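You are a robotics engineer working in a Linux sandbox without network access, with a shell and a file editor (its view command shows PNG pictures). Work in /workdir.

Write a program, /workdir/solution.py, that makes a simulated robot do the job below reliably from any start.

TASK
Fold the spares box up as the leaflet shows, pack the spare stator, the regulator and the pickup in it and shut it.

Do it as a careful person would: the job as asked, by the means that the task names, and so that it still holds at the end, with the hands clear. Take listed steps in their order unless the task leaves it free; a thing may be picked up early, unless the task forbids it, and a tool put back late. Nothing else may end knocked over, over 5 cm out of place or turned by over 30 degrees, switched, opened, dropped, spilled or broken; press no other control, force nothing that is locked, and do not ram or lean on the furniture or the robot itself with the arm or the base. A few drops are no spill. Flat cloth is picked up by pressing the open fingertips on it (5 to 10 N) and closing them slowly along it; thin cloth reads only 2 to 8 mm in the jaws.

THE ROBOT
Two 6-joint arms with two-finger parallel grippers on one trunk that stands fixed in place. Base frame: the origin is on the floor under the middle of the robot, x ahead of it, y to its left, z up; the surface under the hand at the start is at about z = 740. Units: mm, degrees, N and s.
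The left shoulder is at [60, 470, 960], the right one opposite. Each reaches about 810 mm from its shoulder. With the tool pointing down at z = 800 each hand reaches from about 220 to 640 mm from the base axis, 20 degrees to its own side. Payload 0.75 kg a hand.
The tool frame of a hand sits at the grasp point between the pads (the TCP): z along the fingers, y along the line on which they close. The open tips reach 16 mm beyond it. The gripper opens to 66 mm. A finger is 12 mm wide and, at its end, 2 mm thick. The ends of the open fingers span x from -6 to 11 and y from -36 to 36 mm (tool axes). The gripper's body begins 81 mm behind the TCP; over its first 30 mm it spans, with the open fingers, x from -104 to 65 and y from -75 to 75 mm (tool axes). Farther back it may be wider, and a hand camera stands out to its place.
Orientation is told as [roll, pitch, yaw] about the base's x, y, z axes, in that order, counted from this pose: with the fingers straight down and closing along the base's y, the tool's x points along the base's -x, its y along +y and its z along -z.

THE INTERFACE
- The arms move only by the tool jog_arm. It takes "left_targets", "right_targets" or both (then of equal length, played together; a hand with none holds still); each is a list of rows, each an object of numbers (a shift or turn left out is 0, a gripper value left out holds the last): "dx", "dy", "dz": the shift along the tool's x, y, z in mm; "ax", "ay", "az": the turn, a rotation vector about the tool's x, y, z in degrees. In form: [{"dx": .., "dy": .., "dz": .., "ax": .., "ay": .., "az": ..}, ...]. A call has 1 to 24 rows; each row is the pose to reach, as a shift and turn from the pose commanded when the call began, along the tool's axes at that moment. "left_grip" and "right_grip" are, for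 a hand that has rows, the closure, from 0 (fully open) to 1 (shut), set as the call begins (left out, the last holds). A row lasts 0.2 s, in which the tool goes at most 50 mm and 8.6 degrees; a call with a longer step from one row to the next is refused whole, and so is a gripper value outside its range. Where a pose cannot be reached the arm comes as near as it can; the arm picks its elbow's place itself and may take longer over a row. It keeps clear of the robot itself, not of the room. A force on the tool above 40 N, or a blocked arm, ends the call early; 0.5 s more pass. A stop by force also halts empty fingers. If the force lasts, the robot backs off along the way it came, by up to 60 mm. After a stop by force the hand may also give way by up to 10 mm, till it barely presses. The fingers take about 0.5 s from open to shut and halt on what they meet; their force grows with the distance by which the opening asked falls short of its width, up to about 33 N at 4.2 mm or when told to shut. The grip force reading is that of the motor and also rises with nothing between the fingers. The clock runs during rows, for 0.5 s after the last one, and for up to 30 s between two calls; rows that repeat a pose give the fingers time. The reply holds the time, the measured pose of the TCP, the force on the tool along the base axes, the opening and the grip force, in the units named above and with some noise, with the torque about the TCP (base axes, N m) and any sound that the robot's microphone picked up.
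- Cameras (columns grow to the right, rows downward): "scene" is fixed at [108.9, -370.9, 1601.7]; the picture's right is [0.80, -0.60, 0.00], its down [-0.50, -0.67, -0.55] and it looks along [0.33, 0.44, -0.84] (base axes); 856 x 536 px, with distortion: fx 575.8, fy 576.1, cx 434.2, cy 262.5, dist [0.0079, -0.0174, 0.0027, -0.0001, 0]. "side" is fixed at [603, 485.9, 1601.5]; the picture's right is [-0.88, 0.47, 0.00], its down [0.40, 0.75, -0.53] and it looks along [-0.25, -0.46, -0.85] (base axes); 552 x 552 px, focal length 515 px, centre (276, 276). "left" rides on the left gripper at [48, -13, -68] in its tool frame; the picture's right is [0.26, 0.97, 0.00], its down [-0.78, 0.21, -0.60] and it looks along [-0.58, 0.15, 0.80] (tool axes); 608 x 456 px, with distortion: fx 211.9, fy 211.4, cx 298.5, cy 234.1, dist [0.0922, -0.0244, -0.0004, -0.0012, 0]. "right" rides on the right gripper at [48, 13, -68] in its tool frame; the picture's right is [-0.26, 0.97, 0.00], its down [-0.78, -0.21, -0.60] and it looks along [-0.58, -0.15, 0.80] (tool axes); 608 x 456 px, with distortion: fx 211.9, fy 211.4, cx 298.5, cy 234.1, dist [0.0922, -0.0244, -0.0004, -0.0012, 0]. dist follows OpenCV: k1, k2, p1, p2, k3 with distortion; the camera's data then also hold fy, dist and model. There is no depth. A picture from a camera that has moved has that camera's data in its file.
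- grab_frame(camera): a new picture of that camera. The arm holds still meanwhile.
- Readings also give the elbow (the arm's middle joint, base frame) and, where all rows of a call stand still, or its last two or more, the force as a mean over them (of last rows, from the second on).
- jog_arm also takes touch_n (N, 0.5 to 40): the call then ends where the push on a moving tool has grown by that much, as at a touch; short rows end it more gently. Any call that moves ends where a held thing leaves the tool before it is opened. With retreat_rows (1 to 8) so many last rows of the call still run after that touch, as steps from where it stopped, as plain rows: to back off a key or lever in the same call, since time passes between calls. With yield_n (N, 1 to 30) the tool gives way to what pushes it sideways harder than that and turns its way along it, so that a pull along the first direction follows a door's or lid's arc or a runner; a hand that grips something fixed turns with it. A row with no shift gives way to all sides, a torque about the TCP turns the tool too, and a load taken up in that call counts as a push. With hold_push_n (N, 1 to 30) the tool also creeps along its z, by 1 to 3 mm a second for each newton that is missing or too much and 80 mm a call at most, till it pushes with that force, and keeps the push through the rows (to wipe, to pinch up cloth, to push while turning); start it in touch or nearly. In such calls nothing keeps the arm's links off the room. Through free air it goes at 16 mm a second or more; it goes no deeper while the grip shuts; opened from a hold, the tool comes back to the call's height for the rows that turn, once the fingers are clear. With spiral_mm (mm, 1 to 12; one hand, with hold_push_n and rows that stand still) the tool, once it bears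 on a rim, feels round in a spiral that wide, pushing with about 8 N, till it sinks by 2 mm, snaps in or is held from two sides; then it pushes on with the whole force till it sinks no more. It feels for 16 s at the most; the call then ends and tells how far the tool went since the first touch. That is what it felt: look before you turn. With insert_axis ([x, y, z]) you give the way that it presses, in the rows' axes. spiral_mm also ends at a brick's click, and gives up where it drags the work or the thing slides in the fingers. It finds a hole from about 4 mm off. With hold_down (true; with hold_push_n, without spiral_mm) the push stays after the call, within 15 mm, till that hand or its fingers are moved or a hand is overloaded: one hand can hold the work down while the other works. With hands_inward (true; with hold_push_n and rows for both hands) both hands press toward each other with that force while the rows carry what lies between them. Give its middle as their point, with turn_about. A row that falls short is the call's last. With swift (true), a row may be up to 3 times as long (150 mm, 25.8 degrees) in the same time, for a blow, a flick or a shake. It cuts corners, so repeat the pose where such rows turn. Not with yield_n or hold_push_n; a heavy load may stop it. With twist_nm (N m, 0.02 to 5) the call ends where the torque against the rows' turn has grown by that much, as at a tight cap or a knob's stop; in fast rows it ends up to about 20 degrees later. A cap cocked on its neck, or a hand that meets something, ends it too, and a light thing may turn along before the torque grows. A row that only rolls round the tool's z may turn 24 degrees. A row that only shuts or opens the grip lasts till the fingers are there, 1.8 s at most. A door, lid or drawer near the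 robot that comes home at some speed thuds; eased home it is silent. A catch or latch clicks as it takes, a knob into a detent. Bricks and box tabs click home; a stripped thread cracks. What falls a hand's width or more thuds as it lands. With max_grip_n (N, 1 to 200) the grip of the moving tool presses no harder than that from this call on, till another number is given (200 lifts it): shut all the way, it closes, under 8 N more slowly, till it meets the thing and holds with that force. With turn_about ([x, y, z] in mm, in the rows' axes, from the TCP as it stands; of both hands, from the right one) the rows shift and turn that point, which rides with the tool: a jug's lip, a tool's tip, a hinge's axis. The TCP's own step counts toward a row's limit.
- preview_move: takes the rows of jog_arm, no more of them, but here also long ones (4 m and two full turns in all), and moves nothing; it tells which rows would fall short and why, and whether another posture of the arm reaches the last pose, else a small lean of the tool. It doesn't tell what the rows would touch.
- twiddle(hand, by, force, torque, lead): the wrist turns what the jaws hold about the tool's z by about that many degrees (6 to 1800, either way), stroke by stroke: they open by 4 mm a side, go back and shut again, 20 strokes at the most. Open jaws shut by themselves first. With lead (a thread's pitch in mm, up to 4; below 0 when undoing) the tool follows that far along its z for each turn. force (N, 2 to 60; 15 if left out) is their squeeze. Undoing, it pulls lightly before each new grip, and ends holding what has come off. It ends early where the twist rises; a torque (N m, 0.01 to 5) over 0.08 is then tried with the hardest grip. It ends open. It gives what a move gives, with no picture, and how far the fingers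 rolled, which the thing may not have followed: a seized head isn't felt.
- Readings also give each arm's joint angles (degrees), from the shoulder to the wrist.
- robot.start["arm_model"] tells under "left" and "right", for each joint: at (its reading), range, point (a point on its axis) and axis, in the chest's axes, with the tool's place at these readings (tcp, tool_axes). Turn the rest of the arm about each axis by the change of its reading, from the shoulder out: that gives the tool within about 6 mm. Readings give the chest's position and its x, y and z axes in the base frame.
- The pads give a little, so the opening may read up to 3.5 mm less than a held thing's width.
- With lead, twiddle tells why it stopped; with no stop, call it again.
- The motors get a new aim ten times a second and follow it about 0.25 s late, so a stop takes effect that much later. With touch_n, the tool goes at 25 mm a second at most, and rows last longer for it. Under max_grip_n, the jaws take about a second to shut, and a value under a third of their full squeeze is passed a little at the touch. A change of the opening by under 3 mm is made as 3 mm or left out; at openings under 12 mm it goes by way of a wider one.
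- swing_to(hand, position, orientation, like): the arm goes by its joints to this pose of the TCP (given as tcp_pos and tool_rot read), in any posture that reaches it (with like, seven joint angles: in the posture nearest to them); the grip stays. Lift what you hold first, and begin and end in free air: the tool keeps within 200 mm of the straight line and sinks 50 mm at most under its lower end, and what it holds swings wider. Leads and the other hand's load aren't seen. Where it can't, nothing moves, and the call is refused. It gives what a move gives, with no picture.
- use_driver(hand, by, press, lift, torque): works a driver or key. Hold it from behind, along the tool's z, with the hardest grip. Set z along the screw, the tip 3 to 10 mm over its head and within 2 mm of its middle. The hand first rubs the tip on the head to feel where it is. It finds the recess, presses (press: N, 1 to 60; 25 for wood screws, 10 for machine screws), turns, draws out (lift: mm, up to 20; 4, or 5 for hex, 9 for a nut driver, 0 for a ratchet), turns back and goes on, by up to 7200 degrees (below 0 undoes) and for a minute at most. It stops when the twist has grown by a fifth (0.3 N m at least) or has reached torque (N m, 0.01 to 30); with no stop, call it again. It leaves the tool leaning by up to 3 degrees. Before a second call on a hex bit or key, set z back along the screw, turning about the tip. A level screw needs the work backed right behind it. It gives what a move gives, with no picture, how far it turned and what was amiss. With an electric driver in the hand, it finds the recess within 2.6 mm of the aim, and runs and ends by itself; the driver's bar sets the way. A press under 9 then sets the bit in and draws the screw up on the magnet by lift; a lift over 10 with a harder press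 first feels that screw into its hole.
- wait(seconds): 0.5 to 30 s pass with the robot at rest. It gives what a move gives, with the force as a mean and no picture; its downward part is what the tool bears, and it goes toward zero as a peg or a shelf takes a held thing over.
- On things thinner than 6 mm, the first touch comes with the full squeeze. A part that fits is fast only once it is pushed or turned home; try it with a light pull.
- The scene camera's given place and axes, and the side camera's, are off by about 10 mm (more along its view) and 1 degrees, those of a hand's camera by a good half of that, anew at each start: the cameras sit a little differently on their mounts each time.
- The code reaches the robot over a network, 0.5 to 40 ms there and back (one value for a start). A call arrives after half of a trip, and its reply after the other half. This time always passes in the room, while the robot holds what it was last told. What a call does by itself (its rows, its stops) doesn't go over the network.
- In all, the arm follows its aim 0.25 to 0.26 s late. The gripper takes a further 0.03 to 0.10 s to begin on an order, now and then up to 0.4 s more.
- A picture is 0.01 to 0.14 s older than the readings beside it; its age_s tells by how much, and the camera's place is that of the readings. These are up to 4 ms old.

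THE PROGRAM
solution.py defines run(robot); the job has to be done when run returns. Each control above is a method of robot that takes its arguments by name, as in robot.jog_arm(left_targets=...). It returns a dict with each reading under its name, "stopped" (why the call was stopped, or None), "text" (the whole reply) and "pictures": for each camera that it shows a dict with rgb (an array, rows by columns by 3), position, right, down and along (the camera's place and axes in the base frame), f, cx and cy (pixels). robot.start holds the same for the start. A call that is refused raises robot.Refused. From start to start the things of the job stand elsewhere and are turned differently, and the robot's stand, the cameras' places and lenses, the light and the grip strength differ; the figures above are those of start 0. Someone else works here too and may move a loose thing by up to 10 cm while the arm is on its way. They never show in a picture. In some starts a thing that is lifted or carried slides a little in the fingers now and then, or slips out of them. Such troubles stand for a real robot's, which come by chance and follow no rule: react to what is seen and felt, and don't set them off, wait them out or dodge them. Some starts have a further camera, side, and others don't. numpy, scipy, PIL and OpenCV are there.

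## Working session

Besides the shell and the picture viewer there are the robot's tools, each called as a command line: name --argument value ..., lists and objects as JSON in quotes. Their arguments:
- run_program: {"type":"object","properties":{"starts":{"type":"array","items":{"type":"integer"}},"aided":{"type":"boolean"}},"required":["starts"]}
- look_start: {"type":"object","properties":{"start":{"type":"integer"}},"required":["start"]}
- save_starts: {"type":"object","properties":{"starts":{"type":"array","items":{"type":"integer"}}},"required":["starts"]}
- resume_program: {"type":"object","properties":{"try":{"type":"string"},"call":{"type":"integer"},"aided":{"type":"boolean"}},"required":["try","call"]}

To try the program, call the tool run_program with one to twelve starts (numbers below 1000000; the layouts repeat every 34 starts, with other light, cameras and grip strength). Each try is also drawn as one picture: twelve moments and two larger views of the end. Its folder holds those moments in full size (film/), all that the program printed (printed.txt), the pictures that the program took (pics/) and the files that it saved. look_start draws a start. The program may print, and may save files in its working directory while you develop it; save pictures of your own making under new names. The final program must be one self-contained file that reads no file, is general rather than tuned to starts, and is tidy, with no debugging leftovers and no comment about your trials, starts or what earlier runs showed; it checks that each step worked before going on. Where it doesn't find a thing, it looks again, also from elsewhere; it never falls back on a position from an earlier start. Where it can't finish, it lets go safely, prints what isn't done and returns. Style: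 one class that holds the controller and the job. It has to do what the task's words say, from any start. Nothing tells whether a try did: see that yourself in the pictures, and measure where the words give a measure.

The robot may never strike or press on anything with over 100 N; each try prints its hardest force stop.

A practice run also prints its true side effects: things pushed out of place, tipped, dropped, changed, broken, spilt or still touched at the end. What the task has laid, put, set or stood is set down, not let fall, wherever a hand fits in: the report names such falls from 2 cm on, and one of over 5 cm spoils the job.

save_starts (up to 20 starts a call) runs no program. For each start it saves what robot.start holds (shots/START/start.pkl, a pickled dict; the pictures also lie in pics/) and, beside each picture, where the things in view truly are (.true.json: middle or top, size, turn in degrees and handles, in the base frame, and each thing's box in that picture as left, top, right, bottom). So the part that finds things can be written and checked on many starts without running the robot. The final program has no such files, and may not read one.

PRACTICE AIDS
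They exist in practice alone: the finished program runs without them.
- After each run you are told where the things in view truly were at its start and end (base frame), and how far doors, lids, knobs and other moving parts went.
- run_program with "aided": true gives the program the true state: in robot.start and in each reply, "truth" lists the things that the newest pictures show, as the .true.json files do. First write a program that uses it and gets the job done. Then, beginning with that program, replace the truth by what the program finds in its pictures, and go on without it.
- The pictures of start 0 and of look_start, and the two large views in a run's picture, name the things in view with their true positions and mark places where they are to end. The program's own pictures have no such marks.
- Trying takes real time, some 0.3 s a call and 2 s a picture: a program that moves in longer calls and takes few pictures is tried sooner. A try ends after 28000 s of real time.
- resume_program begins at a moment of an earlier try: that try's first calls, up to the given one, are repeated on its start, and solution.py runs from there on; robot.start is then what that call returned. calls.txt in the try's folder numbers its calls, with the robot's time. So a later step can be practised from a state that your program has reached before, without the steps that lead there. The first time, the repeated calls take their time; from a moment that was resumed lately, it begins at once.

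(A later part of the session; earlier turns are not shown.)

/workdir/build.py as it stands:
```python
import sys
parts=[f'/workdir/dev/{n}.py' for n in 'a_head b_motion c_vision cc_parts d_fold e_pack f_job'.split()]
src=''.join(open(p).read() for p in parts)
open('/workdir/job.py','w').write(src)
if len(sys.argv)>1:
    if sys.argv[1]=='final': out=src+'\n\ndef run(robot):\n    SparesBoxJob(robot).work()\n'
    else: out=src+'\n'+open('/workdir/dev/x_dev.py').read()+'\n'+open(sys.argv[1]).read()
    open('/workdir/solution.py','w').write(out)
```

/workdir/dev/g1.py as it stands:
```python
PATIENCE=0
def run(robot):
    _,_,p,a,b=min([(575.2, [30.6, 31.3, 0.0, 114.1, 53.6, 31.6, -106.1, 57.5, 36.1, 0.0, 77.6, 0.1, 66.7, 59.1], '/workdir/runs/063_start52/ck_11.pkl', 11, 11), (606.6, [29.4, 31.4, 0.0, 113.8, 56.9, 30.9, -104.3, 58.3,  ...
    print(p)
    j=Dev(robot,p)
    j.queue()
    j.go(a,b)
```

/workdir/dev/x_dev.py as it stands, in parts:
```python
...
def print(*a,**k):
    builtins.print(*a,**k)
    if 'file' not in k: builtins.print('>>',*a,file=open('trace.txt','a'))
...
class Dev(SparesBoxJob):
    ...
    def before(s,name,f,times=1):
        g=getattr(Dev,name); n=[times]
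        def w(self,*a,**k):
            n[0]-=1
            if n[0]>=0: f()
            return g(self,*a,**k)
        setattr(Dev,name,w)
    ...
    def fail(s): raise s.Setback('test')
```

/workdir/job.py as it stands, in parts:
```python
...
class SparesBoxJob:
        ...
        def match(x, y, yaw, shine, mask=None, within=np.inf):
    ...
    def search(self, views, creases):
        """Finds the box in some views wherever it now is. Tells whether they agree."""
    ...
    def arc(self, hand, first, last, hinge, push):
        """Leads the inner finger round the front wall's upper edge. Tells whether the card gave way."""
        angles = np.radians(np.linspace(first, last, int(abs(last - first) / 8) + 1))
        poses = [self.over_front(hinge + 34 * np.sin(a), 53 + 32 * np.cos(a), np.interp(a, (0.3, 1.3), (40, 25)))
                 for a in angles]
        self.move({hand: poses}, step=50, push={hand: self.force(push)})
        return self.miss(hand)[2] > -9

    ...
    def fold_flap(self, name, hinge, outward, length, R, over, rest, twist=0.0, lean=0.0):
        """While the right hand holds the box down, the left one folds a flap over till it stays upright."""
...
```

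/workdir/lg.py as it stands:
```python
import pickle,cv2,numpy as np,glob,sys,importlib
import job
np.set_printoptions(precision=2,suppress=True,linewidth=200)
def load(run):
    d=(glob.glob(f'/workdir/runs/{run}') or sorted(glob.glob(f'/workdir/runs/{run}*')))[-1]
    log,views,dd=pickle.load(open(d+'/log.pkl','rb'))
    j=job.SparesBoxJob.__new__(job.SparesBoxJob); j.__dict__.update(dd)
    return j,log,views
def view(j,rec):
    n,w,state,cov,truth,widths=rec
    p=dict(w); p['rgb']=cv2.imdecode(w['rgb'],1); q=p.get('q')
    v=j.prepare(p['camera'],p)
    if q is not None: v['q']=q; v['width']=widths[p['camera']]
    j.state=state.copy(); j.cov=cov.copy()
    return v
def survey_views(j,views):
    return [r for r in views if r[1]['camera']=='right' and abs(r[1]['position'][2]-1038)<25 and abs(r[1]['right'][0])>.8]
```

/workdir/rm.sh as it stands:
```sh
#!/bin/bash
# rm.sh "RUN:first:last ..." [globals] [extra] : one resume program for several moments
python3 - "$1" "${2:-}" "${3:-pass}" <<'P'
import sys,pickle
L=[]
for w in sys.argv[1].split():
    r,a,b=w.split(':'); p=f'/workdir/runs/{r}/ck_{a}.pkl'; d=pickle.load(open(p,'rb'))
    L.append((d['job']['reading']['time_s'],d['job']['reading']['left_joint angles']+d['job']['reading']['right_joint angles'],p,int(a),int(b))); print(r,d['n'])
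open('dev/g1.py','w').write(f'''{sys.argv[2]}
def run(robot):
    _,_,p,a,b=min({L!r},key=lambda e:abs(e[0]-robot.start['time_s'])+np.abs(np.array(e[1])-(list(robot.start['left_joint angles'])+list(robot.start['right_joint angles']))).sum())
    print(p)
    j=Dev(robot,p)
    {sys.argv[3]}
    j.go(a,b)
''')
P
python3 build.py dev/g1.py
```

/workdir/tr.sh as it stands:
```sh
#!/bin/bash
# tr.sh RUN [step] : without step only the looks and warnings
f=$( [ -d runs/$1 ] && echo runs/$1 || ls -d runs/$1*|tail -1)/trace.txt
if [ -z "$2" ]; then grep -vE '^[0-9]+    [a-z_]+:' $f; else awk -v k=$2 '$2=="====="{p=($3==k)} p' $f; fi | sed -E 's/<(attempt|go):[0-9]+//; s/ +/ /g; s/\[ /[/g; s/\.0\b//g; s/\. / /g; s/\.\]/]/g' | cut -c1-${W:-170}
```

resume_program --try "063_start52" --call 381 --aided true

```text
start 52: the program ran to its end; ended at 635 s after 37 calls; force stops 0; side effects: kit box is still touched; kit box inner is still touched; picture: runs/071_start52/film.png
truly, at the start (base frame, mm): spares box middle [335.0, 206.0, 741.0], turned 10.0 degrees; spare stator middle [503.0, -89.0, 753.0], turned 176.0 degrees; spares box inside top [335.0, 208.0, 743.0], turned 10.0 degrees; regulator middle [291.0, -180.0, 751.0], turned 9.0 degrees; pickup middle [439.0, 3.0, 750.0], turned 49.0 degrees; spares box right side middle [455.0, 226.0, 741.0], turned to 0.0 degrees (shut 90.0, open 0.0); spares box front wall middle [352.0, 105.0, 741.0], turned to -0.0 degrees (shut 90.0, open 0.0); spares box back wall middle [318.0, 307.0, 741.0], turned to -0.0 degrees (shut 90.0, open 0.0); spares box wall top middle [357.0, 77.0, 741.0], turned to -0.0 degrees (shut 90.0, open 0.0); spares box right front ear middle [472.0, 125.0, 741.0],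 turned to -0.0 degrees (shut 90.0, open 0.0); spares box right back ear middle [438.0, 327.0, 741.0], turned to 0.0 degrees (shut 90.0, open 0.0); spares box inner wall middle [361.0, 49.0, 741.0], turned to -0.0 degrees (shut 90.0, open 0.0); spares box left side middle [214.0, 186.0, 741.0], turned to 0.0 degrees (shut 90.0, open 0.0); spares box left front ear middle [231.0, 85.0, 741.0], turned to -0.0 degrees (shut 90.0, open 0.0); spares box left back ear middle [198.0, 286.0, 741.0], turned to 0.0 degrees (shut 90.0, open 0.0); spares box lid middle [302.0, 403.0, 741.0], turned to 0.0 degrees (shut 90.0, open 0.0)
truly, at the end (base frame, mm): spares box middle [376.0, 26.0, 741.0], turned -2.0 degrees; spare stator middle [507.0, -271.0, 753.0], turned 153.0 degrees; spares box inside top [376.0, 28.0, 743.0], turned -2.0 degrees; regulator middle [295.0, -262.0, 751.0], turned -1.0 degrees; pickup middle [401.0, -250.0, 750.0], turned 30.0 degrees; spares box wall top middle [374.0, -47.0, 792.0], turned to 97.5 degrees (shut 90.0, open 0.0); spares box front wall middle [373.0, -51.0, 767.0], turned to 90.1 degrees (shut 90.0, open 0.0); spares box inner wall middle [374.0, -20.0, 783.0], turned to 11.7 degrees (shut 90.0, open 0.0); spares box back wall middle [378.0, 128.0, 741.0], turned to 0.3 degrees (shut 90.0, open 0.0); spares box right back ear middle [446.0, 98.0, 767.0], turned to 89.1 degrees (shut 90.0, open 0.0); spares box right front ear middle [441.0, -49.0, 767.0], turned to 89.7 degrees (shut 90.0, open 0.0); spares box left back ear middle [310.0, 99.0, 767.0], turned to 93.3 degrees (shut 90.0, open 0.0); spares box left front ear middle [306.0, -46.0, 767.0], turned to 89.7 degrees (shut 90.0, open 0.0); spares box right side middle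 [472.0, 23.0, 767.0], turned to 90.0 degrees (shut 90.0, open 0.0); spares box left side middle [279.0, 29.0, 767.0], turned to 90.0 degrees (shut 90.0, open 0.0); spares box lid middle [381.0, 225.0, 742.0], turned to -0.2 degrees (shut 90.0, open 0.0)
truly, parts that move: spares box right side turns from 90 (shut) to 0 (open) degrees: 0 at the start, 0 to 90 on the way, 90 at the end; spares box front wall turns from 90 (shut) to 0 (open) degrees: -0 at the start, -0 to 90.6 on the way, 90.1 at the end; spares box back wall turns from 90 (shut) to 0 (open) degrees: -0 at the start, -1.4 to 0.3 on the way, 0.3 at the end; spares box wall top turns from 90 (shut) to 0 (open) degrees: -0 at the start, -0 to 97.5 on the way, 97.5 at the end; spares box right front ear turns from 90 (shut) to 0 (open) degrees: -0 at the start, -0 to 90.1 on the way, 89.7 at the end; spares box right back ear turns from 90 (shut) to 0 (open) degrees: 0 at the start, 0 to 89.1 on the way, 89.1 at the end; spares box inner wall turns from 90 (shut) to 0 (open) degrees: -0 at the start, -0 to 13.3 on the way, 11.7 at the end; spares box left side turns from 90 (shut) to 0 (open) degrees: 0 at the start, 0 to 90.4 on the way, 90 at the end
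/workdir/runs/063_start52/ck_11.pkl
CASE j.before('roll_front',lambda:(j.arc('right',56,112,-80,(0,0,-2)),j.fail())); G['PATIENCE']=1
Trying to roll the front wall over and lock it: test.
GAVE UP 11 enough 418
```

```bash
cd /workdir && for r in 068 069; do W=120 ./tr.sh $r 11 | grep -E "arc|roll_front|raise_front|#" | cut -c1-120; done; sed -i 's/s.__dict__.update(d\[.job.\]); s.robot=spy;/s.__dict__.update(d["job"]); s.failures=0; s.robot=spy;/' dev/x_dev.py; cat > queue.txt <<'E'
j.before('lock_front',j.fail); G['PATIENCE']=2
j.before('roll_front',lambda:(j.arc('right',56,112,-80,(0,0,-2)),j.fail())); G['PATIENCE']=2
E
./rm.sh "063_start52:11:11 063_start54:11:11" "PATIENCE=0" "j.queue()"
```

```text
413 raise_front:1168<w:1803 r tip [-1.4 -191.6 17.2] miss [1.4 -0.3 1.1] F [-2 -2 1] w 0
414 raise_front:1169<w:1803 r tip [-2.2 -170.1 20.6] miss [2.2 -5.7 -2.3] F [-3 -3 2] w 0
415 raise_front:1172<w:1803 r tip [-2.6 -76.3 83 ] miss [2.6 -2.7 -1 ] F [-3 -5 1] w 0
416 raise_front:1173<w:1803 r tip [-2.3 -91.2 72.4] miss [2.3 -4.3 -2.2] F [0 0 2] w 42.7
417 arc:1181<raise_front:1174 r tip [-1.8 -70.9 66.1] miss [1.8 -0.1 -0.6] F [-3 -8 2] w 42.3
418 arc:1181<roll_front:1187 r tip [-1.2 -61.9 55.3] miss [1.1 -1.2 -1.7] F [-3 -1 6] w 43
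419 arc:1181<roll_front:1188 r tip [-1.1 -61.5 34.5] miss [1.1 -2.5 -2.5] F [-1 -0 9] w 43
420 arc:1181<roll_front:1188 r tip [-0.8 -67.8 24 ] miss [0.8 0.1 0.2] F [-0 4 8] w 43.4
421 roll_front:1189<fold_front:1540 r tip [0.6 -67 20.9] miss [-0.7 -4.5 -4.9] F [-1 -0 5] w 43
426 # ['heard: click, click']
413 raise_front:1168<w:1803 r tip [1.6 -189.8 18.3] miss [-1.6 -2.1 -0.4] F [-1 -1 2] w 0
414 raise_front:1169<w:1803 r tip [0.3 -182.2 15.3] miss [-0.3 6.3 2.7] F [-6 -13 6] w 0
415 raise_front:1172<w:1803 r tip [-3.1 -75.5 82.6] miss [3.1 -3.5 -0.6] F [-3 -5 1] w 0
416 raise_front:1173<w:1803 r tip [-3.5 -92.5 70.2] miss [3.5 -3 -0 ] F [0 0 2] w 42.7
417 arc:1181<raise_front:1174 r tip [-1 -72.8 63.5] miss [1 1.9 2 ] F [-3 -9 2] w 42.3
418 arc:1181<roll_front:1187 r tip [-0.4 -66.3 49.9] miss [0.3 3.3 3.7] F [-4 -4 4] w 42.7
419 arc:1181<roll_front:1188 r tip [-0.2 -64.8 31.2] miss [0.1 0.9 0.7] F [0 0 7] w 43
420 arc:1181<roll_front:1188 r tip [0.1 -71.6 20 ] miss [-0.1 3.9 4.3] F [1 3 6] w 43.4
421 roll_front:1189<fold_front:1540 r tip [-0.3 -68.6 19 ] miss [0.2 -2.9 -3 ] F [-2 -1 6] w 43
426 # ['heard: click, click']
063_start52 381
063_start54 410
```

resume_program --try "063_start52" --call 381 --aided true

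```text
start 52: the program ran to its end; ended at 691 s after 81 calls; force stops 0; side effects: kit box is still touched; picture: runs/072_start52/film.png
truly, at the start (base frame, mm): spares box middle [335.0, 206.0, 741.0], turned 10.0 degrees; spare stator middle [503.0, -89.0, 753.0], turned 176.0 degrees; spares box inside top [335.0, 208.0, 743.0], turned 10.0 degrees; regulator middle [291.0, -180.0, 751.0], turned 9.0 degrees; pickup middle [439.0, 3.0, 750.0], turned 49.0 degrees; spares box right side middle [455.0, 226.0, 741.0], turned to 0.0 degrees (shut 90.0, open 0.0); spares box front wall middle [352.0, 105.0, 741.0], turned to -0.0 degrees (shut 90.0, open 0.0); spares box back wall middle [318.0, 307.0, 741.0], turned to -0.0 degrees (shut 90.0, open 0.0); spares box wall top middle [357.0, 77.0, 741.0], turned to -0.0 degrees (shut 90.0, open 0.0); spares box right front ear middle [472.0, 125.0, 741.0], turned to -0.0 degrees (shut 90.0, open 0.0); spares box right back ear middle [438.0, 327.0, 741.0], turned to 0.0 degrees (shut 90.0, open 0.0); spares box inner wall middle [361.0, 49.0, 741.0], turned to -0.0 degrees (shut 90.0, open 0.0); spares box left side middle [214.0, 186.0, 741.0], turned to 0.0 degrees (shut 90.0, open 0.0); spares box left front ear middle [231.0, 85.0, 741.0], turned to -0.0 degrees (shut 90.0, open 0.0); spares box left back ear middle [198.0, 286.0, 741.0], turned to 0.0 degrees (shut 90.0, open 0.0); spares box lid middle [302.0, 403.0, 741.0], turned to 0.0 degrees (shut 90.0, open 0.0)
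truly, at the end (base frame, mm): spares box middle [374.0, 26.0, 741.0], turned -2.0 degrees; spare stator middle [507.0, -271.0, 753.0], turned 153.0 degrees; spares box inside top [374.0, 28.0, 743.0], turned -2.0 degrees; regulator middle [295.0, -262.0, 751.0], turned -1.0 degrees; pickup middle [401.0, -250.0, 750.0], turned 30.0 degrees; spares box back wall middle [377.0, 129.0, 741.0], turned to 0.2 degrees (shut 90.0, open 0.0); spares box wall top middle [372.0, -47.0, 793.0], turned to 80.2 degrees (shut 90.0, open 0.0); spares box right back ear middle [444.0, 98.0, 767.0], turned to 89.0 degrees (shut 90.0, open 0.0); spares box left back ear middle [308.0, 100.0, 767.0], turned to 93.2 degrees (shut 90.0, open 0.0); spares box inner wall middle [372.0, -43.0, 769.0], turned to 98.9 degrees (shut 90.0, open 0.0); spares box front wall middle [372.0, -50.0, 767.0], turned to 89.5 degrees (shut 90.0, open 0.0); spares box right side middle [471.0, 24.0, 767.0], turned to 88.9 degrees (shut 90.0, open 0.0); spares box left side middle [277.0, 29.0, 767.0], turned to 88.9 degrees (shut 90.0, open 0.0); spares box lid middle [380.0, 226.0, 742.0], turned to -0.2 degrees (shut 90.0, open 0.0); spares box right lid wing middle [491.0, 226.0, 742.0], turned to 0.4 degrees (shut 90.0, open 0.0); spares box left lid wing middle [268.0, 232.0, 742.0], turned to 0.8 degrees (shut 90.0, open 0.0)
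truly, parts that move: spares box right side turns from 90 (shut) to 0 (open) degrees: 0 at the start, 0 to 90 on the way, 88.9 at the end; spares box front wall turns from 90 (shut) to 0 (open) degrees: -0 at the start, -0 to 90.6 on the way, 89.5 at the end; spares box back wall turns from 90 (shut) to 0 (open) degrees: -0 at the start, -1.4 to 0.2 on the way, 0.2 at the end; spares box wall top turns from 90 (shut) to 0 (open) degrees: -0 at the start, -0 to 98.5 on the way, 80.2 at the end; spares box right front ear turns from 90 (shut) to 0 (open) degrees: -0 at the start, -0 to 90.1 on the way, 89.6 at the end; spares box right back ear turns from 90 (shut) to 0 (open) degrees: 0 at the start, 0 to 89.1 on the way, 89 at the end; spares box inner wall turns from 90 (shut) to 0 (open) degrees: -0 at the start, -0 to 109.2 on the way, 98.9 at the end; spares box left side turns from 90 (shut) to 0 (open) degrees: 0 at the start, 0 to 90.4 on the way, 88.9 at the end
/workdir/runs/063_start52/ck_11.pkl
CASE j.before('lock_front',j.fail); G['PATIENCE']=2
Trying to roll the front wall over and lock it: test.
DONE 462
```

resume_program --try "063_start54" --call 410 --aided true

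```text
start 54: the program ran to its end; ended at 721 s after 79 calls; force stops 0; side effects: kit box is still touched; picture: runs/073_start54/film.png
truly, at the start (base frame, mm): spares box middle [498.0, 254.0, 741.0], turned 22.0 degrees; spare stator middle [562.0, -245.0, 753.0], turned 39.0 degrees; spares box inside top [498.0, 255.0, 743.0], turned 22.0 degrees; regulator middle [419.0, -214.0, 751.0], turned 35.0 degrees; pickup middle [443.0, -17.0, 750.0], turned -108.0 degrees; spares box back wall middle [459.0, 348.0, 741.0], turned to -0.0 degrees (shut 90.0, open 0.0); spares box left back ear middle [347.0, 301.0, 741.0], turned to 0.0 degrees (shut 90.0, open 0.0); spares box left side middle [385.0, 207.0, 741.0], turned to 0.0 degrees (shut 90.0, open 0.0); spares box lid middle [423.0, 438.0, 741.0], turned to 0.0 degrees (shut 90.0, open 0.0); spares box right back ear middle [573.0, 394.0, 741.0], turned to 0.0 degrees (shut 90.0, open 0.0); spares box right side middle [611.0, 300.0, 741.0], turned to 0.0 degrees (shut 90.0, open 0.0); spares box left lid wing middle [318.0, 398.0, 741.0], turned to 0.0 degrees (shut 90.0, open 0.0); spares box front wall middle [537.0, 159.0, 741.0], turned to -0.0 degrees (shut 90.0, open 0.0); spares box right lid wing middle [525.0, 483.0, 741.0], turned to 0.0 degrees (shut 90.0, open 0.0); spares box wall top middle [548.0, 132.0, 741.0], turned to -0.0 degrees (shut 90.0, open 0.0); spares box left front ear middle [424.0, 112.0, 741.0], turned to -0.0 degrees (shut 90.0, open 0.0)
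truly, at the end (base frame, mm): spares box middle [390.0, 24.0, 741.0], turned 1.0 degrees; spare stator middle [562.0, -245.0, 753.0], turned 39.0 degrees; spares box inside top [390.0, 26.0, 743.0], turned 1.0 degrees; regulator middle [373.0, -259.0, 751.0], turned 33.0 degrees; pickup middle [472.0, -307.0, 750.0], turned -137.0 degrees; spares box back wall middle [387.0, 126.0, 741.0], turned to 0.2 degrees (shut 90.0, open 0.0); spares box wall top middle [391.0, -49.0, 793.0], turned to 79.8 degrees (shut 90.0, open 0.0); spares box right back ear middle [456.0, 100.0, 767.0], turned to 88.4 degrees (shut 90.0, open 0.0); spares box inner wall middle [391.0, -46.0, 769.0], turned to 99.2 degrees (shut 90.0, open 0.0); spares box front wall middle [391.0, -53.0, 767.0], turned to 89.5 degrees (shut 90.0, open 0.0); spares box left back ear middle [320.0, 96.0, 767.0], turned to 88.4 degrees (shut 90.0, open 0.0); spares box right side middle [486.0, 26.0, 767.0], turned to 89.3 degrees (shut 90.0, open 0.0); spares box left side middle [293.0, 22.0, 767.0], turned to 89.3 degrees (shut 90.0, open 0.0); spares box lid middle [385.0, 223.0, 742.0], turned to -0.2 degrees (shut 90.0, open 0.0); spares box right lid wing middle [496.0, 229.0, 742.0], turned to 0.3 degrees (shut 90.0, open 0.0); spares box left lid wing middle [273.0, 224.0, 742.0], turned to 0.2 degrees (shut 90.0, open 0.0)
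truly, parts that move: spares box back wall turns from 90 (shut) to 0 (open) degrees: -0 at the start, -1.4 to 0.2 on the way, 0.2 at the end; spares box left back ear turns from 90 (shut) to 0 (open) degrees: 0 at the start, 0 to 88.4 on the way, 88.4 at the end; spares box left side turns from 90 (shut) to 0 (open) degrees: 0 at the start, 0 to 90.2 on the way, 89.3 at the end; spares box lid turns from 90 (shut) to 0 (open) degrees: 0 at the start, -0.2 to 1.1 on the way, -0.2 at the end; spares box right back ear turns from 90 (shut) to 0 (open) degrees: 0 at the start, 0 to 88.5 on the way, 88.4 at the end; spares box right side turns from 90 (shut) to 0 (open) degrees: 0 at the start, 0 to 90.1 on the way, 89.3 at the end; spares box left lid wing turns from 90 (shut) to 0 (open) degrees: 0 at the start, 0 to 0.3 on the way, 0.2 at the end; spares box front wall turns from 90 (shut) to 0 (open) degrees: -0 at the start, -0 to 90.6 on the way, 89.5 at the end
/workdir/runs/063_start54/ck_11.pkl
CASE j.before('roll_front',lambda:(j.arc('right',56,112,-80,(0,0,-2)),j.fail())); G['PATIENCE']=2
Trying to roll the front wall over and lock it: test.
DONE 489
```

```bash
cd /workdir && for r in 072 073; do W=120 ./tr.sh $r 11 | sed -n '/LETGO/,$p'| grep -E "L |arc|roll_front|raise_front|#|!" | cut -c1-140; done; for s in 38 49 33; do r=$(ls -d runs/06[23]_start$s); echo $r; grep -B7 -A1 "stopped" $r/trace.txt | cut -c1-170 | sed -E 's/ +/ /g'; done
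```

```text
433 L search:896<relocate:919 4 625 0.81 [378.9 26.6 -1.8] [373, 29] -1 front=48/51 top=79/54 inner=-1/21
433 L search:896<relocate:919 4 670 0.82 [378.8 26.6 -1.8] [373, 29] -1 front=51/51 top=73/54 inner=-1/21
438 L hold:953<fold_front:1530 2 268 0.64 [378.9 26.7 -1.7] [373, 29] -1 
446 raise_front:1163<fold_front:1539 r tip [-2.2 -66.8 57.1] miss [2.2 -0.5 -2.3] F [-3 -5 3] w 42.7
447 arc:1181<roll_front:1187 r tip [-0.3 -66.7 50.6] miss [0.2 3.7 3 ] F [-2 -3 2] w 42.7
448 arc:1181<roll_front:1188 r tip [0.6 -65.2 33.1] miss [-0.6 1.3 -1.2] F [-1 -1 7] w 43
449 arc:1181<roll_front:1188 r tip [0.9 -67.5 26.8] miss [-0.9 -0.2 -2.6] F [0 4 9] w 43.4
450 roll_front:1189<fold_front:1540 r tip [1 -71.2 18.2] miss [-1.1 -0.2 -2.3] F [-2 -2 4] w 42.7
455 # ['heard: click, click']
462 L fold_front:1549 4 424 0.56 [379.9 25.1 -1.9] [374, 26] -2 
459 L search:896<relocate:919 4 730 0.88 [390 23.1 0.5] [388, 26] 1 front=50/48 top=47/48 inner=1/2
459 L search:896<relocate:919 4 728 0.88 [389.9 23.1 0.5] [388, 26] 1 front=50/48 top=46/48 inner=3/2
464 L hold:953<fold_front:1530 2 363 0.78 [389.9 23.2 0.5] [388, 26] 1 
473 raise_front:1163<fold_front:1539 r tip [0.4 -64.2 53.5] miss [-0.3 -3 1.4] F [-3 -5 2] w 42.9
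474 arc:1181<roll_front:1187 r tip [1.2 -65.6 47.9] miss [-1.1 2.6 5.7] F [-3 -3 4] w 43.2
475 arc:1181<roll_front:1188 r tip [1 -64.2 29.9] miss [-1 0.3 2.1] F [-0 -1 7] w 43.2
476 arc:1181<roll_front:1188 r tip [1 -70.2 20.1] miss [-1 2.6 4.1] F [1 1 7] w 43.6
477 roll_front:1189<w:1803 r tip [0.5 -69.1 17.7] miss [-0.6 -2.4 -1.7] F [-2 -2 5] w 43.2
482 # ['heard: click, click']
489 L fold_front:1549 4 574 0.68 [391 21 0.4] [390, 24] 1 
runs/063_start38
571 start_flap:1010<fold_flap:1469 l tip [ -0.8 280.5 10.5] miss [ 0.7 1.8 -0.5] F [-1. 17. 4.] w 66.1
572 start_flap:1013<fold_flap:1469 l tip [ -0.7 269.8 39.6] miss [ 0.6 2.5 -0.3] F [ 2. 12. 2.] w 65.9
573 start_flap:1015<fold_flap:1469 l tip [ 0.2 286.8 60.1] miss [-0.3 0.5 -1. ] F [ 3. -2. -1.] w 65.9
577 L fold_flap:1470<fold_lid_edge:1541 4 606 0.67 [335.5 -77.3 -0.3] [331.0, -83.0] -1.0 flap=16/16
578 bear:933<fold_flap:1467 r tip [ -1.2 175.2 8. ] miss [-0.2 -0.1 -0.1] F [-2. -7. 30.] w 65.9
581 raise_flap:1044<fold_flap:1472 l tip [ -1.1 273.2 12.1] miss [ 1. 3.9 -1. ] F [-2. 7. 1.] w 65.9
582 raise_flap:1046<fold_flap:1472 l tip [ -2.3 242.9 40.1] miss [2.2 3.5 0.3] F [1. 4. 1.] w 65.9
583 # ['stops so far: 1, the hardest at 40 N', 'stopped in row 2 (right hand): the force on the tool passed its limit at 40 N (the readings are from after the stop); t
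>> Trying to fold the lid's flap and wings: stopped in row 2 (right hand): the force on the tool passed its limit at 40 N (the readings are from after the stop); the comm
583 LETGO None
runs/063_start49
258 L hold:946<turn_in:1495 2 470 0.79 [346.2 17.7 0.4] [348.0, 19.0] 0.0 
259 touch_down:920<hold:947 l tip [ 0.9 149.4 15.6] miss [-1. 0.6 0.1] F [-2. 2. 2.] w 66.0
260 touch_down:923<hold:947 l tip [ -1.1 150.3 6.8] miss [ 1. -0.3 1. ] F [-3. 2. 4.] w 65.8
261 bear:933<hold:948 l tip [ -0.8 149.9 6.4] miss [-0.3 0.4 0.4] F [-2. 4. 13.] w 65.8
262 bear:933<turn_in:1500 l tip [ -0.6 150.2 6.2] miss [-0.3 -0.3 0.2] F [-5. 7. 19.] w 65.8
267 L fold_ear:1081<turn_in:1501 2 251 0.75 [346.4 17.5 0.3] [348.0, 18.0] 0.0 front ear+=-39/-39 side+=90/89
268 fold_ear:1083<turn_in:1501 r tip [ 125.4 -103.1 44.6] miss [-2.4 -2.7 -5.7] F [-0. -0. 2.] w 36.0
270 # ['head pan, tilt: [-23.9, 63.9]', 'stops so far: 1, the hardest at 40 N', 'stopped in row 1 (left hand): the force on the tool passed its limit at 40 N (the read
>> Trying to turn the ears in: stopped in row 1 (left hand): the force on the tool passed its limit at 40 N (the readings are from after the stop); the commanded pose is 
270 LETGO None
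runs/062_start33
276 touch_down:918<hold:942 r tip [27.8 3.6 6.1] miss [-0.8 0.3 -2.1] F [-3. -3. 8.] w 66.1
277 bear:928<hold:943 r tip [28.2 4. 6.6] miss [-0.3 -0.6 -0.5] F [-2. -1. 16.] w 65.7
278 bear:928<fold_flap:1455 r tip [27.5 4.3 6.2] miss [ 0.7 -0.4 0.4] F [-0. -0. 28.] w 65.0
285 L start_flap:995<fold_flap:1457 2 210 0.85 [458.7 9.4 3.7] [454.0, 16.0] 4.0 
286 touch_down:915<start_flap:996 l tip [-120.7 23.6 14.3] miss [-0.1 -1.3 1.8] F [-2. 3. 2.] w 65.4
289 touch_down:918<start_flap:996 l tip [-121.1 22.9 6.7] miss [ 0.3 -0.6 1.4] F [0. 1. 5.] w 65.4
290 touch_down:918<start_flap:996 l tip [-120.9 22.9 6.7] miss [ 0.1 -0.6 -2.6] F [-2. 6. 11.] w 65.7
291 # ['stops so far: 1, the hardest at 40 N', 'stopped in row 3 (right hand): the force on the tool passed its limit at 40 N (the readings are from after the stop); t
>> Trying to raise the near side: stopped in row 3 (right hand): the force on the tool passed its limit at 40 N (the readings are from after the stop); the commanded pose
291 LETGO None
```

```bash
cd /workdir && python3 - <<'E'
from lg import *
for run,a,b,h in (('063_start49',260,271,'left'),('062_start33',276,292,'right'),('063_start38',564,584,'right')):
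    j,log,views=load(run); print(run)
    for n,name,kw,r,c in log:
        if a<=n<=b and name!='grab_frame': print(n,name,[ (k,len(v)) if isinstance(v,list) else (k,round(v,2)) for k,v in kw.items()],r['time_s'],r[h+'_tcp_pos'],r[h+'_contact_force'],r[h+'_width'])
E
```

```text
063_start49
260 jog_arm [('left_targets', 2)] 376.6 [344.2, 173.7, 760.1] [-3.2, 2.3, 4.0] 65.8
261 jog_arm [('left_targets', 2)] 377.5 [344.5, 173.3, 759.7] [-2.0, 4.1, 12.9] 65.8
262 jog_arm [('left_targets', 2)] 378.4 [344.7, 173.6, 759.5] [-5.4, 7.1, 19.3] 65.8
263 jog_arm [('right_targets', 1), ('right_grip', 0.45)] 379.4 [344.7, 173.6, 759.5] [-5.0, 6.6, 19.3] 65.8
264 jog_arm [('right_targets', 19)] 383.8 [344.8, 173.4, 759.5] [-5.2, 5.0, 17.7] 65.8
265 jog_arm [('right_targets', 1)] 384.6 [344.9, 173.4, 759.5] [-4.9, 4.7, 18.3] 65.8
268 jog_arm [('right_targets', 7)] 387.7 [344.9, 173.3, 759.5] [-4.3, 6.1, 18.4] 65.8
269 jog_arm [('right_targets', 1)] 388.4 [344.9, 173.3, 759.5] [-4.0, 5.7, 17.7] 65.8
270 jog_arm [('right_targets', 1), ('right_grip', 1.0)] 389.3 [346.2, 173.2, 760.0] [-0.7, 0.7, 3.5] 65.8
271 jog_arm [('right_targets', 1), ('right_grip', 0.73)] 390.3 [346.2, 173.2, 760.0] [1.2, -1.3, 2.8] 65.8
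062_start33
276 jog_arm [('right_targets', 1)] 434.8 [491.3, 12.1, 771.3] [-3.0, -3.4, 8.3] 66.1
277 jog_arm [('right_targets', 2)] 435.8 [491.1, 12.8, 771.6] [-2.2, -1.0, 16.1] 65.7
278 jog_arm [('right_targets', 2)] 436.7 [489.9, 13.3, 771.0] [-0.2, -0.3, 27.5] 65.0
279 jog_arm [('left_targets', 24)] 442.1 [489.8, 13.4, 771.0] [1.3, 0.1, 27.9] 65.0
280 jog_arm [('left_targets', 2)] 443.0 [489.7, 13.4, 771.0] [0.5, 0.9, 26.7] 65.0
281 jog_arm [('left_targets', 12)] 446.0 [489.7, 13.4, 771.0] [1.4, 0.4, 27.6] 65.0
282 jog_arm [('left_targets', 2)] 446.9 [489.7, 13.4, 771.0] [1.1, -0.1, 27.3] 65.0
283 jog_arm [('left_targets', 1), ('left_grip', 0.0)] 447.6 [489.7, 13.4, 771.0] [1.5, 0.0, 27.7] 65.0
286 jog_arm [('left_targets', 6)] 450.3 [489.7, 13.4, 771.0] [2.7, 1.1, 27.4] 65.0
287 jog_arm [('left_targets', 1)] 451.0 [489.6, 13.4, 771.0] [1.4, 0.9, 27.2] 65.0
288 jog_arm [('left_targets', 1)] 451.8 [489.6, 13.4, 771.0] [1.6, 0.5, 27.0] 65.0
289 jog_arm [('left_targets', 3)] 452.9 [489.6, 13.4, 771.0] [2.4, -0.5, 27.0] 65.0
290 jog_arm [('left_targets', 2)] 453.9 [489.7, 13.4, 770.9] [2.5, 0.6, 27.6] 65.0
291 jog_arm [('left_targets', 3)] 455.0 [490.3, 13.6, 772.0] [1.9, 2.2, 2.0] 65.7
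292 jog_arm [('left_targets', 6)] 456.8 [490.3, 13.7, 772.1] [3.1, 1.8, 2.0] 65.7
063_start38
564 jog_arm [('left_targets', 1), ('left_grip', 0.0)] 769.6 [329.0, 84.2, 756.9] [-1.0, -7.1, 28.0] 65.9
567 jog_arm [('left_targets', 6)] 772.1 [329.0, 84.3, 756.9] [-0.9, -6.5, 28.4] 65.9
568 jog_arm [('left_targets', 3)] 773.2 [329.0, 84.3, 756.9] [-0.7, -7.3, 28.1] 65.9
569 jog_arm [('left_targets', 2)] 774.2 [329.1, 84.3, 756.9] [-0.7, -5.8, 27.5] 65.9
570 jog_arm [('left_targets', 3)] 775.3 [329.0, 84.1, 756.9] [-1.0, -8.1, 29.8] 65.9
571 jog_arm [('left_targets', 2)] 776.2 [329.1, 84.1, 756.9] [-2.2, -7.9, 29.7] 65.9
572 jog_arm [('left_targets', 22)] 781.2 [329.0, 84.1, 756.9] [-1.2, -7.2, 28.3] 65.9
573 jog_arm [('left_targets', 5)] 782.8 [329.0, 84.2, 756.9] [-1.4, -6.8, 28.4] 65.9
578 jog_arm [('right_targets', 2)] 785.5 [329.0, 84.3, 756.9] [-1.8, -7.0, 29.6] 65.9
579 jog_arm [('left_targets', 3)] 786.6 [329.0, 84.3, 756.9] [-1.7, -6.1, 29.3] 65.9
580 jog_arm [('left_targets', 1), ('left_grip', 0.0)] 787.3 [329.0, 84.3, 756.9] [-0.3, -6.4, 29.6] 65.9
581 jog_arm [('left_targets', 5)] 788.9 [329.1, 84.3, 756.9] [-1.5, -6.6, 28.0] 65.9
582 jog_arm [('left_targets', 13)] 792.0 [329.1, 84.3, 756.9] [-1.4, -6.8, 28.4] 65.9
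583 jog_arm [('left_targets', 5), ('left_grip', 0.64)] 792.9 [329.0, 84.6, 756.8] [-0.4, -0.9, 4.8] 65.9
584 jog_arm [('left_targets', 6)] 794.6 [329.1, 84.6, 757.1] [-0.2, 0.3, 0.8] 65.9
```

```bash
cd /workdir && W=150 ./tr.sh 063_start38 6 | grep -vE "touch_down|start_flap|bear" | head -50; for r in 062_start33 063_start50; do grep -h -B6 "can't reach" runs/$r/trace.txt | cut -c1-170 | sed -E 's/ +/ /g'; done
```

```text
155 ===== 6 raise the near side ('-',) 232.9 10:59
162 L hold:946<fold_side:1485 2 332 0.7 [336.7 42.3 4.9] [334, 38] 4 
167 drag:972<shift:1101 r tip [107.1 -24 7.5] miss [-4.1 4 -0.6] F [-9 -2 19] w 65.9
168 drag:972<shift:1101 r tip [14.1 11.9 7.2] miss [7.8 -3.3 -0.3] F [3 0 6] w 65.4
173 L drag:980<shift:1101 4 749 0.81 [392.4 41.6 5.8] [389, 37] 5 
175 drag:972<shift:1101 r tip [66.2 -44.1 8.2] miss [-11.6 15 -0.9] F [-2 5 7] w 65.9
176 drag:972<shift:1101 r tip [-3.5 24.4 7 ] miss [14.2 -5.5 0.3] F [-2 -6 10] w 65.7
181 L drag:980<shift:1101 4 821 0.9 [394.4 37.7 4.2] [391, 33] 4 
183 drag:972<shift:1101 r tip [50.9 -30.3 8.2] miss [-0.8 0.5 -0.8] F [-7 3 19] w 65.9
188 L drag:980<shift:1101 4 802 0.86 [414.1 22.9 4.7] [411, 18] 4 
205 L fold_flap:1470<fold_side:1488 4 794 0.84 [422.4 15 0.8] [419, 10] 0 side-=1/0
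224 L fold_flap:1470<fold_side:1488 4 781 0.85 [428.4 8 -3.1] [425, 2] -4 side-=-0/0
241 L fold_flap:1470<fold_side:1488 4 766 0.82 [432.8 1.2 -6.1] [430, -5] -7 side-=-0/0
257 L fold_flap:1470<fold_side:1488 4 742 0.81 [434.5 -5.4 -8.2] [431, -11] -9 side-=1/1
273 L fold_flap:1470<fold_side:1488 4 678 0.8 [435.5 -10.5 -10 ] [432, -17] -11 side-=14/14
280 raise_flap:1044<fold_flap:1472 l tip [-114.4 24 6.9] miss [2.2 -2 1 ] F [-13 6 7] w 65.9
281 raise_flap:1046<fold_flap:1472 l tip [-69.2 22.2 43.9] miss [-4.7 -1.7 -1.4] F [-8 2 2] w 65.9
281 ! raise_flap:1048<fold_flap:1472 ['left'] {'hands': 2}
282 raise_flap:1048<fold_flap:1472 l tip [-50.7 24.7 25.5] miss [4.4 0.7 -7.2] F [-14 10 23] w 25.3
282 ! raise_flap:1055<fold_flap:1472 ['left'] {'hands': 3}
283 raise_flap:1055<fold_flap:1472 l tip [-47.9 24.6 19.3] miss [1.6 0.8 -1 ] F [-7 3 18] w 24.5
283 ! raise_flap:1055<fold_flap:1472 ['left'] {'hands': 3}
284 raise_flap:1055<fold_flap:1472 l tip [-47.7 24.6 18.9] miss [1.4 0.8 -0.6] F [-6 1 19] w 24.6
284 ! raise_flap:1055<fold_flap:1472 ['left'] {'hands': 3}
285 raise_flap:1055<fold_flap:1472 l tip [-47.4 24.5 18.4] miss [1.1 0.9 -0.1] F [-9 1 21] w 24.5
285 ! raise_flap:1057<fold_flap:1472 ['left'] {'hands': 3}
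286 raise_flap:1057<fold_flap:1472 l tip [-84.6 24.3 42.2] miss [-0.1 1 -0.9] F [4 -3 -1] w 23.9
287 raise_flap:1059<fold_flap:1472 l tip [-91.4 25.8 77.3] miss [-0.3 -0.5 -0.9] F [0 2 -3] w 23.9
292 L fold_flap:1474<fold_side:1488 4 684 0.72 [435.6 -15.5 -9.9] [432, -22] -10 side-=88/89 front ear-=-38/-40 back ear-=-39/-40
>> Trying to raise the near side: the side- doesn't stay up.
292 LETGO None
293 let_go:1599<let_go:1736 l tip [-98.2 51.9 154.7] miss [-1.3 -0.8 -1 ] F [4 -4 -1] w 23.9
296 let_go:1599<let_go:1736 r tip [25.2 -37.6 70.5] miss [-2.4 -1.3 -3 ] F [3 3 -2] w 65.8
303 L search:889<relocate:912 4 943 0.81 [433.4 -17 -10 ] [429, -23] -11 side-=90/88 front ear-=-39/-40 back ear-=-37/-40
303 L search:889<relocate:912 4 942 0.81 [433.6 -16.9 -10 ] [429, -23] -11 side-=90/88 front ear-=-40/-40 back ear-=-38/-40
308 L hold:946<bring_near:1117 2 362 0.75 [433.6 -17 -10 ] [429, -23] -11 
316 L hold:946<bring_near:1117 2 305 0.67 [434.3 -17.5 -10 ] [430, -24] -11 
322 drag:972<bring_near:1118 l tip [-71.8 151.4 3.5] miss [-1.2 -5.7 -0.5] F [7 -3 10] w 0
322 drag:972<bring_near:1118 r tip [7.9 -63.9 3.7] miss [0.5 -1.3 -0.1] F [-2 -8 14] w 0
328 L drag:980<bring_near:1118 4 649 0.78 [414.1 30.2 2.6] [411, 24] 2 
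336 L hold:946<fold_side:1485 2 389 0.78 [413.9 29.6 2.6] [410, 24] 2 
403 drag:967<shift:1096 r tip [ 2.3 -132.8 7.4] miss [0.9 1. 0.4] F [-7. -0. 16.] w 66.1
404 bear:928<drag:974 r tip [ -12. -127.7 7.6] miss [-0.1 0.2 -0.3] F [0. 2. 8.] w 65.7
408 L drag:975<shift:1096 4 637 0.64 [359.8 13.8 -13.1] [356.0, 20.0] -13.0 
409 bear:928<turn_in:1488 r tip [ -15. -125. 7.7] miss [ 0.1 -0.1 -0.1] F [1. 2. 8.] w 65.7
415 L fold_ear:1076<turn_in:1489 2 207 0.65 [360.2 14. -13.5] [356.0, 20.0] -13.0 back ear+=-38/-39 side+=89/88
416 fold_ear:1078<turn_in:1489 l tip [124.2 104.4 40. ] miss [-0.9 1.7 -1.7] F [-1. -0. 2.] w 35.7
>> Trying to turn the ears in: the left arm can't reach [460. 26. 796.].
361 ===== 10 turn the ears in ('front ear-',) 539.2 15:46
363 bear:933<drag:962 l tip [ -2. 151.7 7.1] miss [ 0.1 0.1 -0.1] F [ 3. -3. 6.] w 65.5
364 drag:972<shift:1101 l tip [ 48.4 165.8 6.7] miss [-0.1 -0.9 0.3] F [-7. 1. 13.] w 66.1
365 bear:933<drag:979 l tip [ -2.1 152.3 6.8] miss [ 0.4 -0.4 -0.2] F [ 3. -4. 13.] w 65.5
369 L drag:980<shift:1101 4 563 0.75 [381.4 24. -6.8] [374.0, 25.0] -6.0 
370 bear:933<turn_in:1500 l tip [ -1.1 155.6 7.2] miss [ 0.8 -0.3 -0.4] F [ 5. -4. 7.] w 65.5
>> Trying to turn the ears in: the right arm can't reach [244. -68. 846.].
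```

```bash
cd /workdir && W=150 ./tr.sh 063_start38 6 | sed -n '/^188/,/^273/p' | cut -c1-140 | sed 's/<fold_[a-z]*:[0-9]*//'; grep -h "L fold_flap" runs/06[23]_*/trace.txt | grep -vE "front ear|FAILED" | awk '{print $NF}' | sed -E 's/=.*\// /' | awk '{k=$1; if($2<3.5)f[k]++; else if($2<30) s[k]++} END{for(k in s)print k,s[k],f[k]}'
```

```text
188 L drag:980<shift:1101 4 802 0.86 [414.1 22.9 4.7] [411, 18] 4 
189 bear:933 r tip [29.3 -17.6 8 ] miss [2.3 2.9 0.1] F [6 5 16] w 65
194 L start_flap:1000 2 235 0.93 [412.6 19.8 4.5] [409, 15] 4 
195 touch_down:920<start_flap:1001 l tip [-121.4 22.6 17.2] miss [0.6 -0.3 -1.1] F [-2 3 2] w 65.5
196 touch_down:923<start_flap:1001 l tip [-122.3 24.4 6.4] miss [1.5 -2.1 1.7] F [-3 8 10] w 65.7
197 start_flap:1006 l tip [-115.4 23.5 7 ] miss [-0.5 -1.2 -0.3] F [-16 11 13] w 65.9
198 start_flap:1010 l tip [-113.6 22.7 7.1] miss [-2.3 -0.5 -0.4] F [-14 9 8] w 65.9
200 start_flap:1013 l tip [-69.4 37.5 38 ] miss [-33.4 -15.2 4.5] F [0 -0 -3] w 65.5
201 start_flap:1015 l tip [-121.9 21.4 49.2] miss [1.1 0.9 4.6] F [1 -2 0] w 65.5
205 L fold_flap:1470 4 794 0.84 [422.4 15 0.8] [419, 10] 0 side-=1/0
206 bear:933 r tip [25.2 -15.5 8.2] miss [2.3 1.5 -0.2] F [9 7 16] w 64.8
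210 L start_flap:1000 2 226 0.94 [420.6 13.1 0.7] [417, 8] 0 
211 touch_down:920<start_flap:1001 l tip [-120.4 21.8 19.6] miss [-0.5 0.5 -3.5] F [-2 2 2] w 65.5
214 touch_down:923<start_flap:1001 l tip [-120.6 23.2 6.8] miss [-0.2 -0.9 1.3] F [-3 1 6] w 65.7
215 touch_down:923<start_flap:1001 l tip [-120.5 23.1 6.7] miss [-0.3 -0.8 -2.6] F [-4 7 13] w 65.7
216 start_flap:1006 l tip [-115.5 23.2 6.8] miss [-0.4 -0.9 -0.2] F [-14 5 9] w 65.9
217 start_flap:1010 l tip [-115.3 22.9 7 ] miss [-0.6 -0.7 -0.3] F [-14 5 4] w 65.9
219 start_flap:1013 l tip [-71.4 39.8 38.9] miss [-31.4 -17.6 3.6] F [-1 0 -2] w 65.5
220 start_flap:1015 l tip [-122.6 23.6 52.7] miss [1.7 -1.3 1.1] F [0 -1 -2] w 65.5
224 L fold_flap:1470 4 781 0.85 [428.4 8 -3.1] [425, 2] -4 side-=-0/0
225 bear:933 r tip [22.3 -14.5 8.2] miss [2.5 2.1 -0.3] F [7 8 15] w 64.8
229 L start_flap:1000 2 235 0.93 [426.2 6 -3.3] [423, 1] -4 
230 touch_down:920<start_flap:1001 l tip [-120.5 21.8 18.1] miss [-0.4 0.4 -2 ] F [-2 2 2] w 65.5
232 touch_down:923<start_flap:1001 l tip [-122.4 24.1 6.5] miss [1.6 -1.9 1.7] F [-3 6 9] w 65.8
233 start_flap:1006 l tip [-115.1 24.6 6.7] miss [-0.7 -2.4 0.1] F [-17 9 14] w 65.9
234 start_flap:1010 l tip [-112.9 24.1 6.9] miss [-3 -1.9 -0.1] F [-13 5 6] w 65.9
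236 start_flap:1013 l tip [-73 40.3 39.4] miss [-29.8 -18.1 3.2] F [-0 1 -2] w 65.5
237 start_flap:1015 l tip [-123.3 21.5 52 ] miss [2.4 0.7 1.8] F [3 -3 -2] w 65.5
241 L fold_flap:1470 4 766 0.82 [432.8 1.2 -6.1] [430, -5] -7 side-=-0/0
242 bear:933 r tip [20.3 -13.9 8 ] miss [2.6 2.1 0 ] F [7 7 15] w 64.8
246 L start_flap:1000 2 213 0.88 [430.3 -0.1 -6 ] [427, -7] -7 
247 touch_down:920<start_flap:1001 l tip [-121 22.4 15.2] miss [0.2 -0.1 0.9] F [-2 3 1] w 65.5
248 touch_down:923<start_flap:1001 l tip [-122.8 24.2 6.3] miss [2 -1.9 1.8] F [-3 4 7] w 65.7
249 start_flap:1006 l tip [-113.3 26.7 6.8] miss [-2.5 -4.5 -0.2] F [-17 7 9] w 65.9
250 start_flap:1010 l tip [-110.8 26.6 7 ] miss [-5 -4.3 -0.4] F [-13 6 2] w 65.9
252 start_flap:1013 l tip [-73.6 42.2 40.9] miss [-29.2 -20 1.5] F [-0 1 -2] w 65.5
253 start_flap:1015 l tip [-122.2 20.6 54.1] miss [1.4 1.7 -0.2] F [3 -4 -1] w 65.5
257 L fold_flap:1470 4 742 0.81 [434.5 -5.4 -8.2] [431, -11] -9 side-=1/1
258 bear:933 r tip [18.9 -13.5 8.1] miss [2.5 2.2 -0.2] F [4 3 15] w 64.8
262 L start_flap:1000 2 217 0.94 [432.1 -7 -8.1] [429, -13] -9 
263 touch_down:920<start_flap:1001 l tip [-120 22.4 17 ] miss [-0.8 -0.2 -0.9] F [-1 2 1] w 65.5
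264 touch_down:923<start_flap:1001 l tip [-121 22.2 6.8] miss [0.1 0.1 1.3] F [0 0 4] w 65.7
265 start_flap:1006 l tip [-113.8 24.9 7 ] miss [-2 -2.6 -0.1] F [-16 4 7] w 65.9
266 start_flap:1010 l tip [-113.6 24.6 7 ] miss [-2.3 -2.3 -0.1] F [-14 2 4] w 65.9
268 start_flap:1013 l tip [-99.9 26.1 37.8] miss [-3 -3.8 4.9] F [-8 -4 -2] w 65.9
269 start_flap:1015 l tip [-123.2 21.8 54.1] miss [2.4 0.5 -0.3] F [3 -3 -2] w 65.5
273 L fold_flap:1470 4 678 0.8 [435.5 -10.5 -10 ] [432, -17] -11 side-=14/14
wing+ 14 
side- 15 7
wing- 14 1
flap 15 3
side+ 15 
```

```bash
cd /workdir && python3 - <<'E'
import re,glob
for d in sorted(glob.glob('runs/06[23]_*')):
    L=[re.sub(r'\[ +','[',re.sub(' +',' ',l.strip())) for l in open(d+'/trace.txt')]
    for i,l in enumerate(L):
        m=re.search(r'L fold_flap.*?\] (\S+) (side-|flap|wing-)=(\S+)/(\S+)$',l)
        if m and float(m[4])<30 and (m[2]=='side-' or float(m[4])<4):
            back=L[max(0,i-14):i][::-1]
            b=next(x for x in back if 'bear:' in x); sf=[x for x in back[:back.index(b)] if re.match(r'\d+ start_flap',x)][::-1]
            g=lambda x,k:re.search(k+r' (\[.*?\])',x)[1]
            print(d[9:],m[2],m[4],'hold',g(b,'tip'),g(b,'F'),'| edge',g(sf[-3],'tip'),g(sf[-3],'F'),'miss',g(sf[-2],'miss'),len(sf))
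E
```

```text
start0 side- 14 hold [31.1 1.3 7. ] [4. 1. 28.] | edge [-115.1 23.6 7.4] [-15. 6. 6.] miss [0.1 -1.5 3.3] 4
start12 side- 16 hold [34.6 -2.2 6. ] [-0. -2. 31.] | edge [-113.9 22.5 6.8] [-14. 3. 6.] miss [-1.2 -1.3 3.1] 4
start12 flap 2 hold [0.3 173.2 6.2] [-0. -3. 25.] | edge [-4.9 279.6 10. ] [-4. 17. 8.] miss [10.6 18.3 -2.3] 4
start13 side- 13 hold [32. -6.2 6.8] [8. 6. 16.] | edge [-114.3 23.1 7. ] [-14. 4. 5.] miss [-5.4 -5.5 5.5] 4
start14 side- 15 hold [26.6 -4.2 5.5] [7. 7. 17.] | edge [-115.2 24.5 7.1] [-14. 7. 6.] miss [-2.9 -2.1 1.4] 4
start28 side- 16 hold [28. -1.4 8.6] [8. 9. 16.] | edge [-113.6 25.2 8.2] [-15. 9. 6.] miss [-6.8 -2.6 0.4] 4
start30 side- 13 hold [30. -3.3 7.4] [8. 6. 18.] | edge [-115.4 20.3 8. ] [-15. 3. 4.] miss [-34.7 -15.3 1.8] 4
start33 side- 14 hold [25.6 4.2 6.4] [8. 6. 29.] | edge [-116. 23. 7.] [-17. 4. 10.] miss [2.6 -0.5 3.6] 4
start33 flap 0 hold [0.2 172.3 7.8] [1. 2. 21.] | edge [-0.2 279.5 11.4] [-1. 15. 2.] miss [9.8 20.3 -2.1] 4
start33 flap 1 hold [-0.7 171.6 8.4] [3. 7. 13.] | edge [0.3 278. 11.8] [-1. 12. 1.] miss [9.8 20.4 -1.7] 4
start38 side- 0 hold [29.3 -17.6 8. ] [6. 5. 16.] | edge [-113.6 22.7 7.1] [-14. 9. 8.] miss [-33.4 -15.2 4.5] 4
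start38 side- 0 hold [25.2 -15.5 8.2] [9. 7. 16.] | edge [-115.3 22.9 7. ] [-14. 5. 4.] miss [-31.4 -17.6 3.6] 4
start38 side- 0 hold [22.3 -14.5 8.2] [7. 8. 15.] | edge [-112.9 24.1 6.9] [-13. 5. 6.] miss [-29.8 -18.1 3.2] 4
start38 side- 1 hold [20.3 -13.9 8. ] [7. 7. 15.] | edge [-110.8 26.6 7. ] [-13. 6. 2.] miss [-29.2 -20. 1.5] 4
start38 side- 14 hold [18.9 -13.5 8.1] [4. 3. 15.] | edge [-113.6 24.6 7. ] [-14. 2. 4.] miss [-3. -3.8 4.9] 4
start40 side- 10 hold [30. -3.2 7.9] [7. 7. 15.] | edge [-113.5 22.3 7.3] [-13. 2. 3.] miss [-32.3 -16. 1.4] 4Traceback (most recent call last):
  File "<stdin>", line 8, in <module>
StopIteration
```

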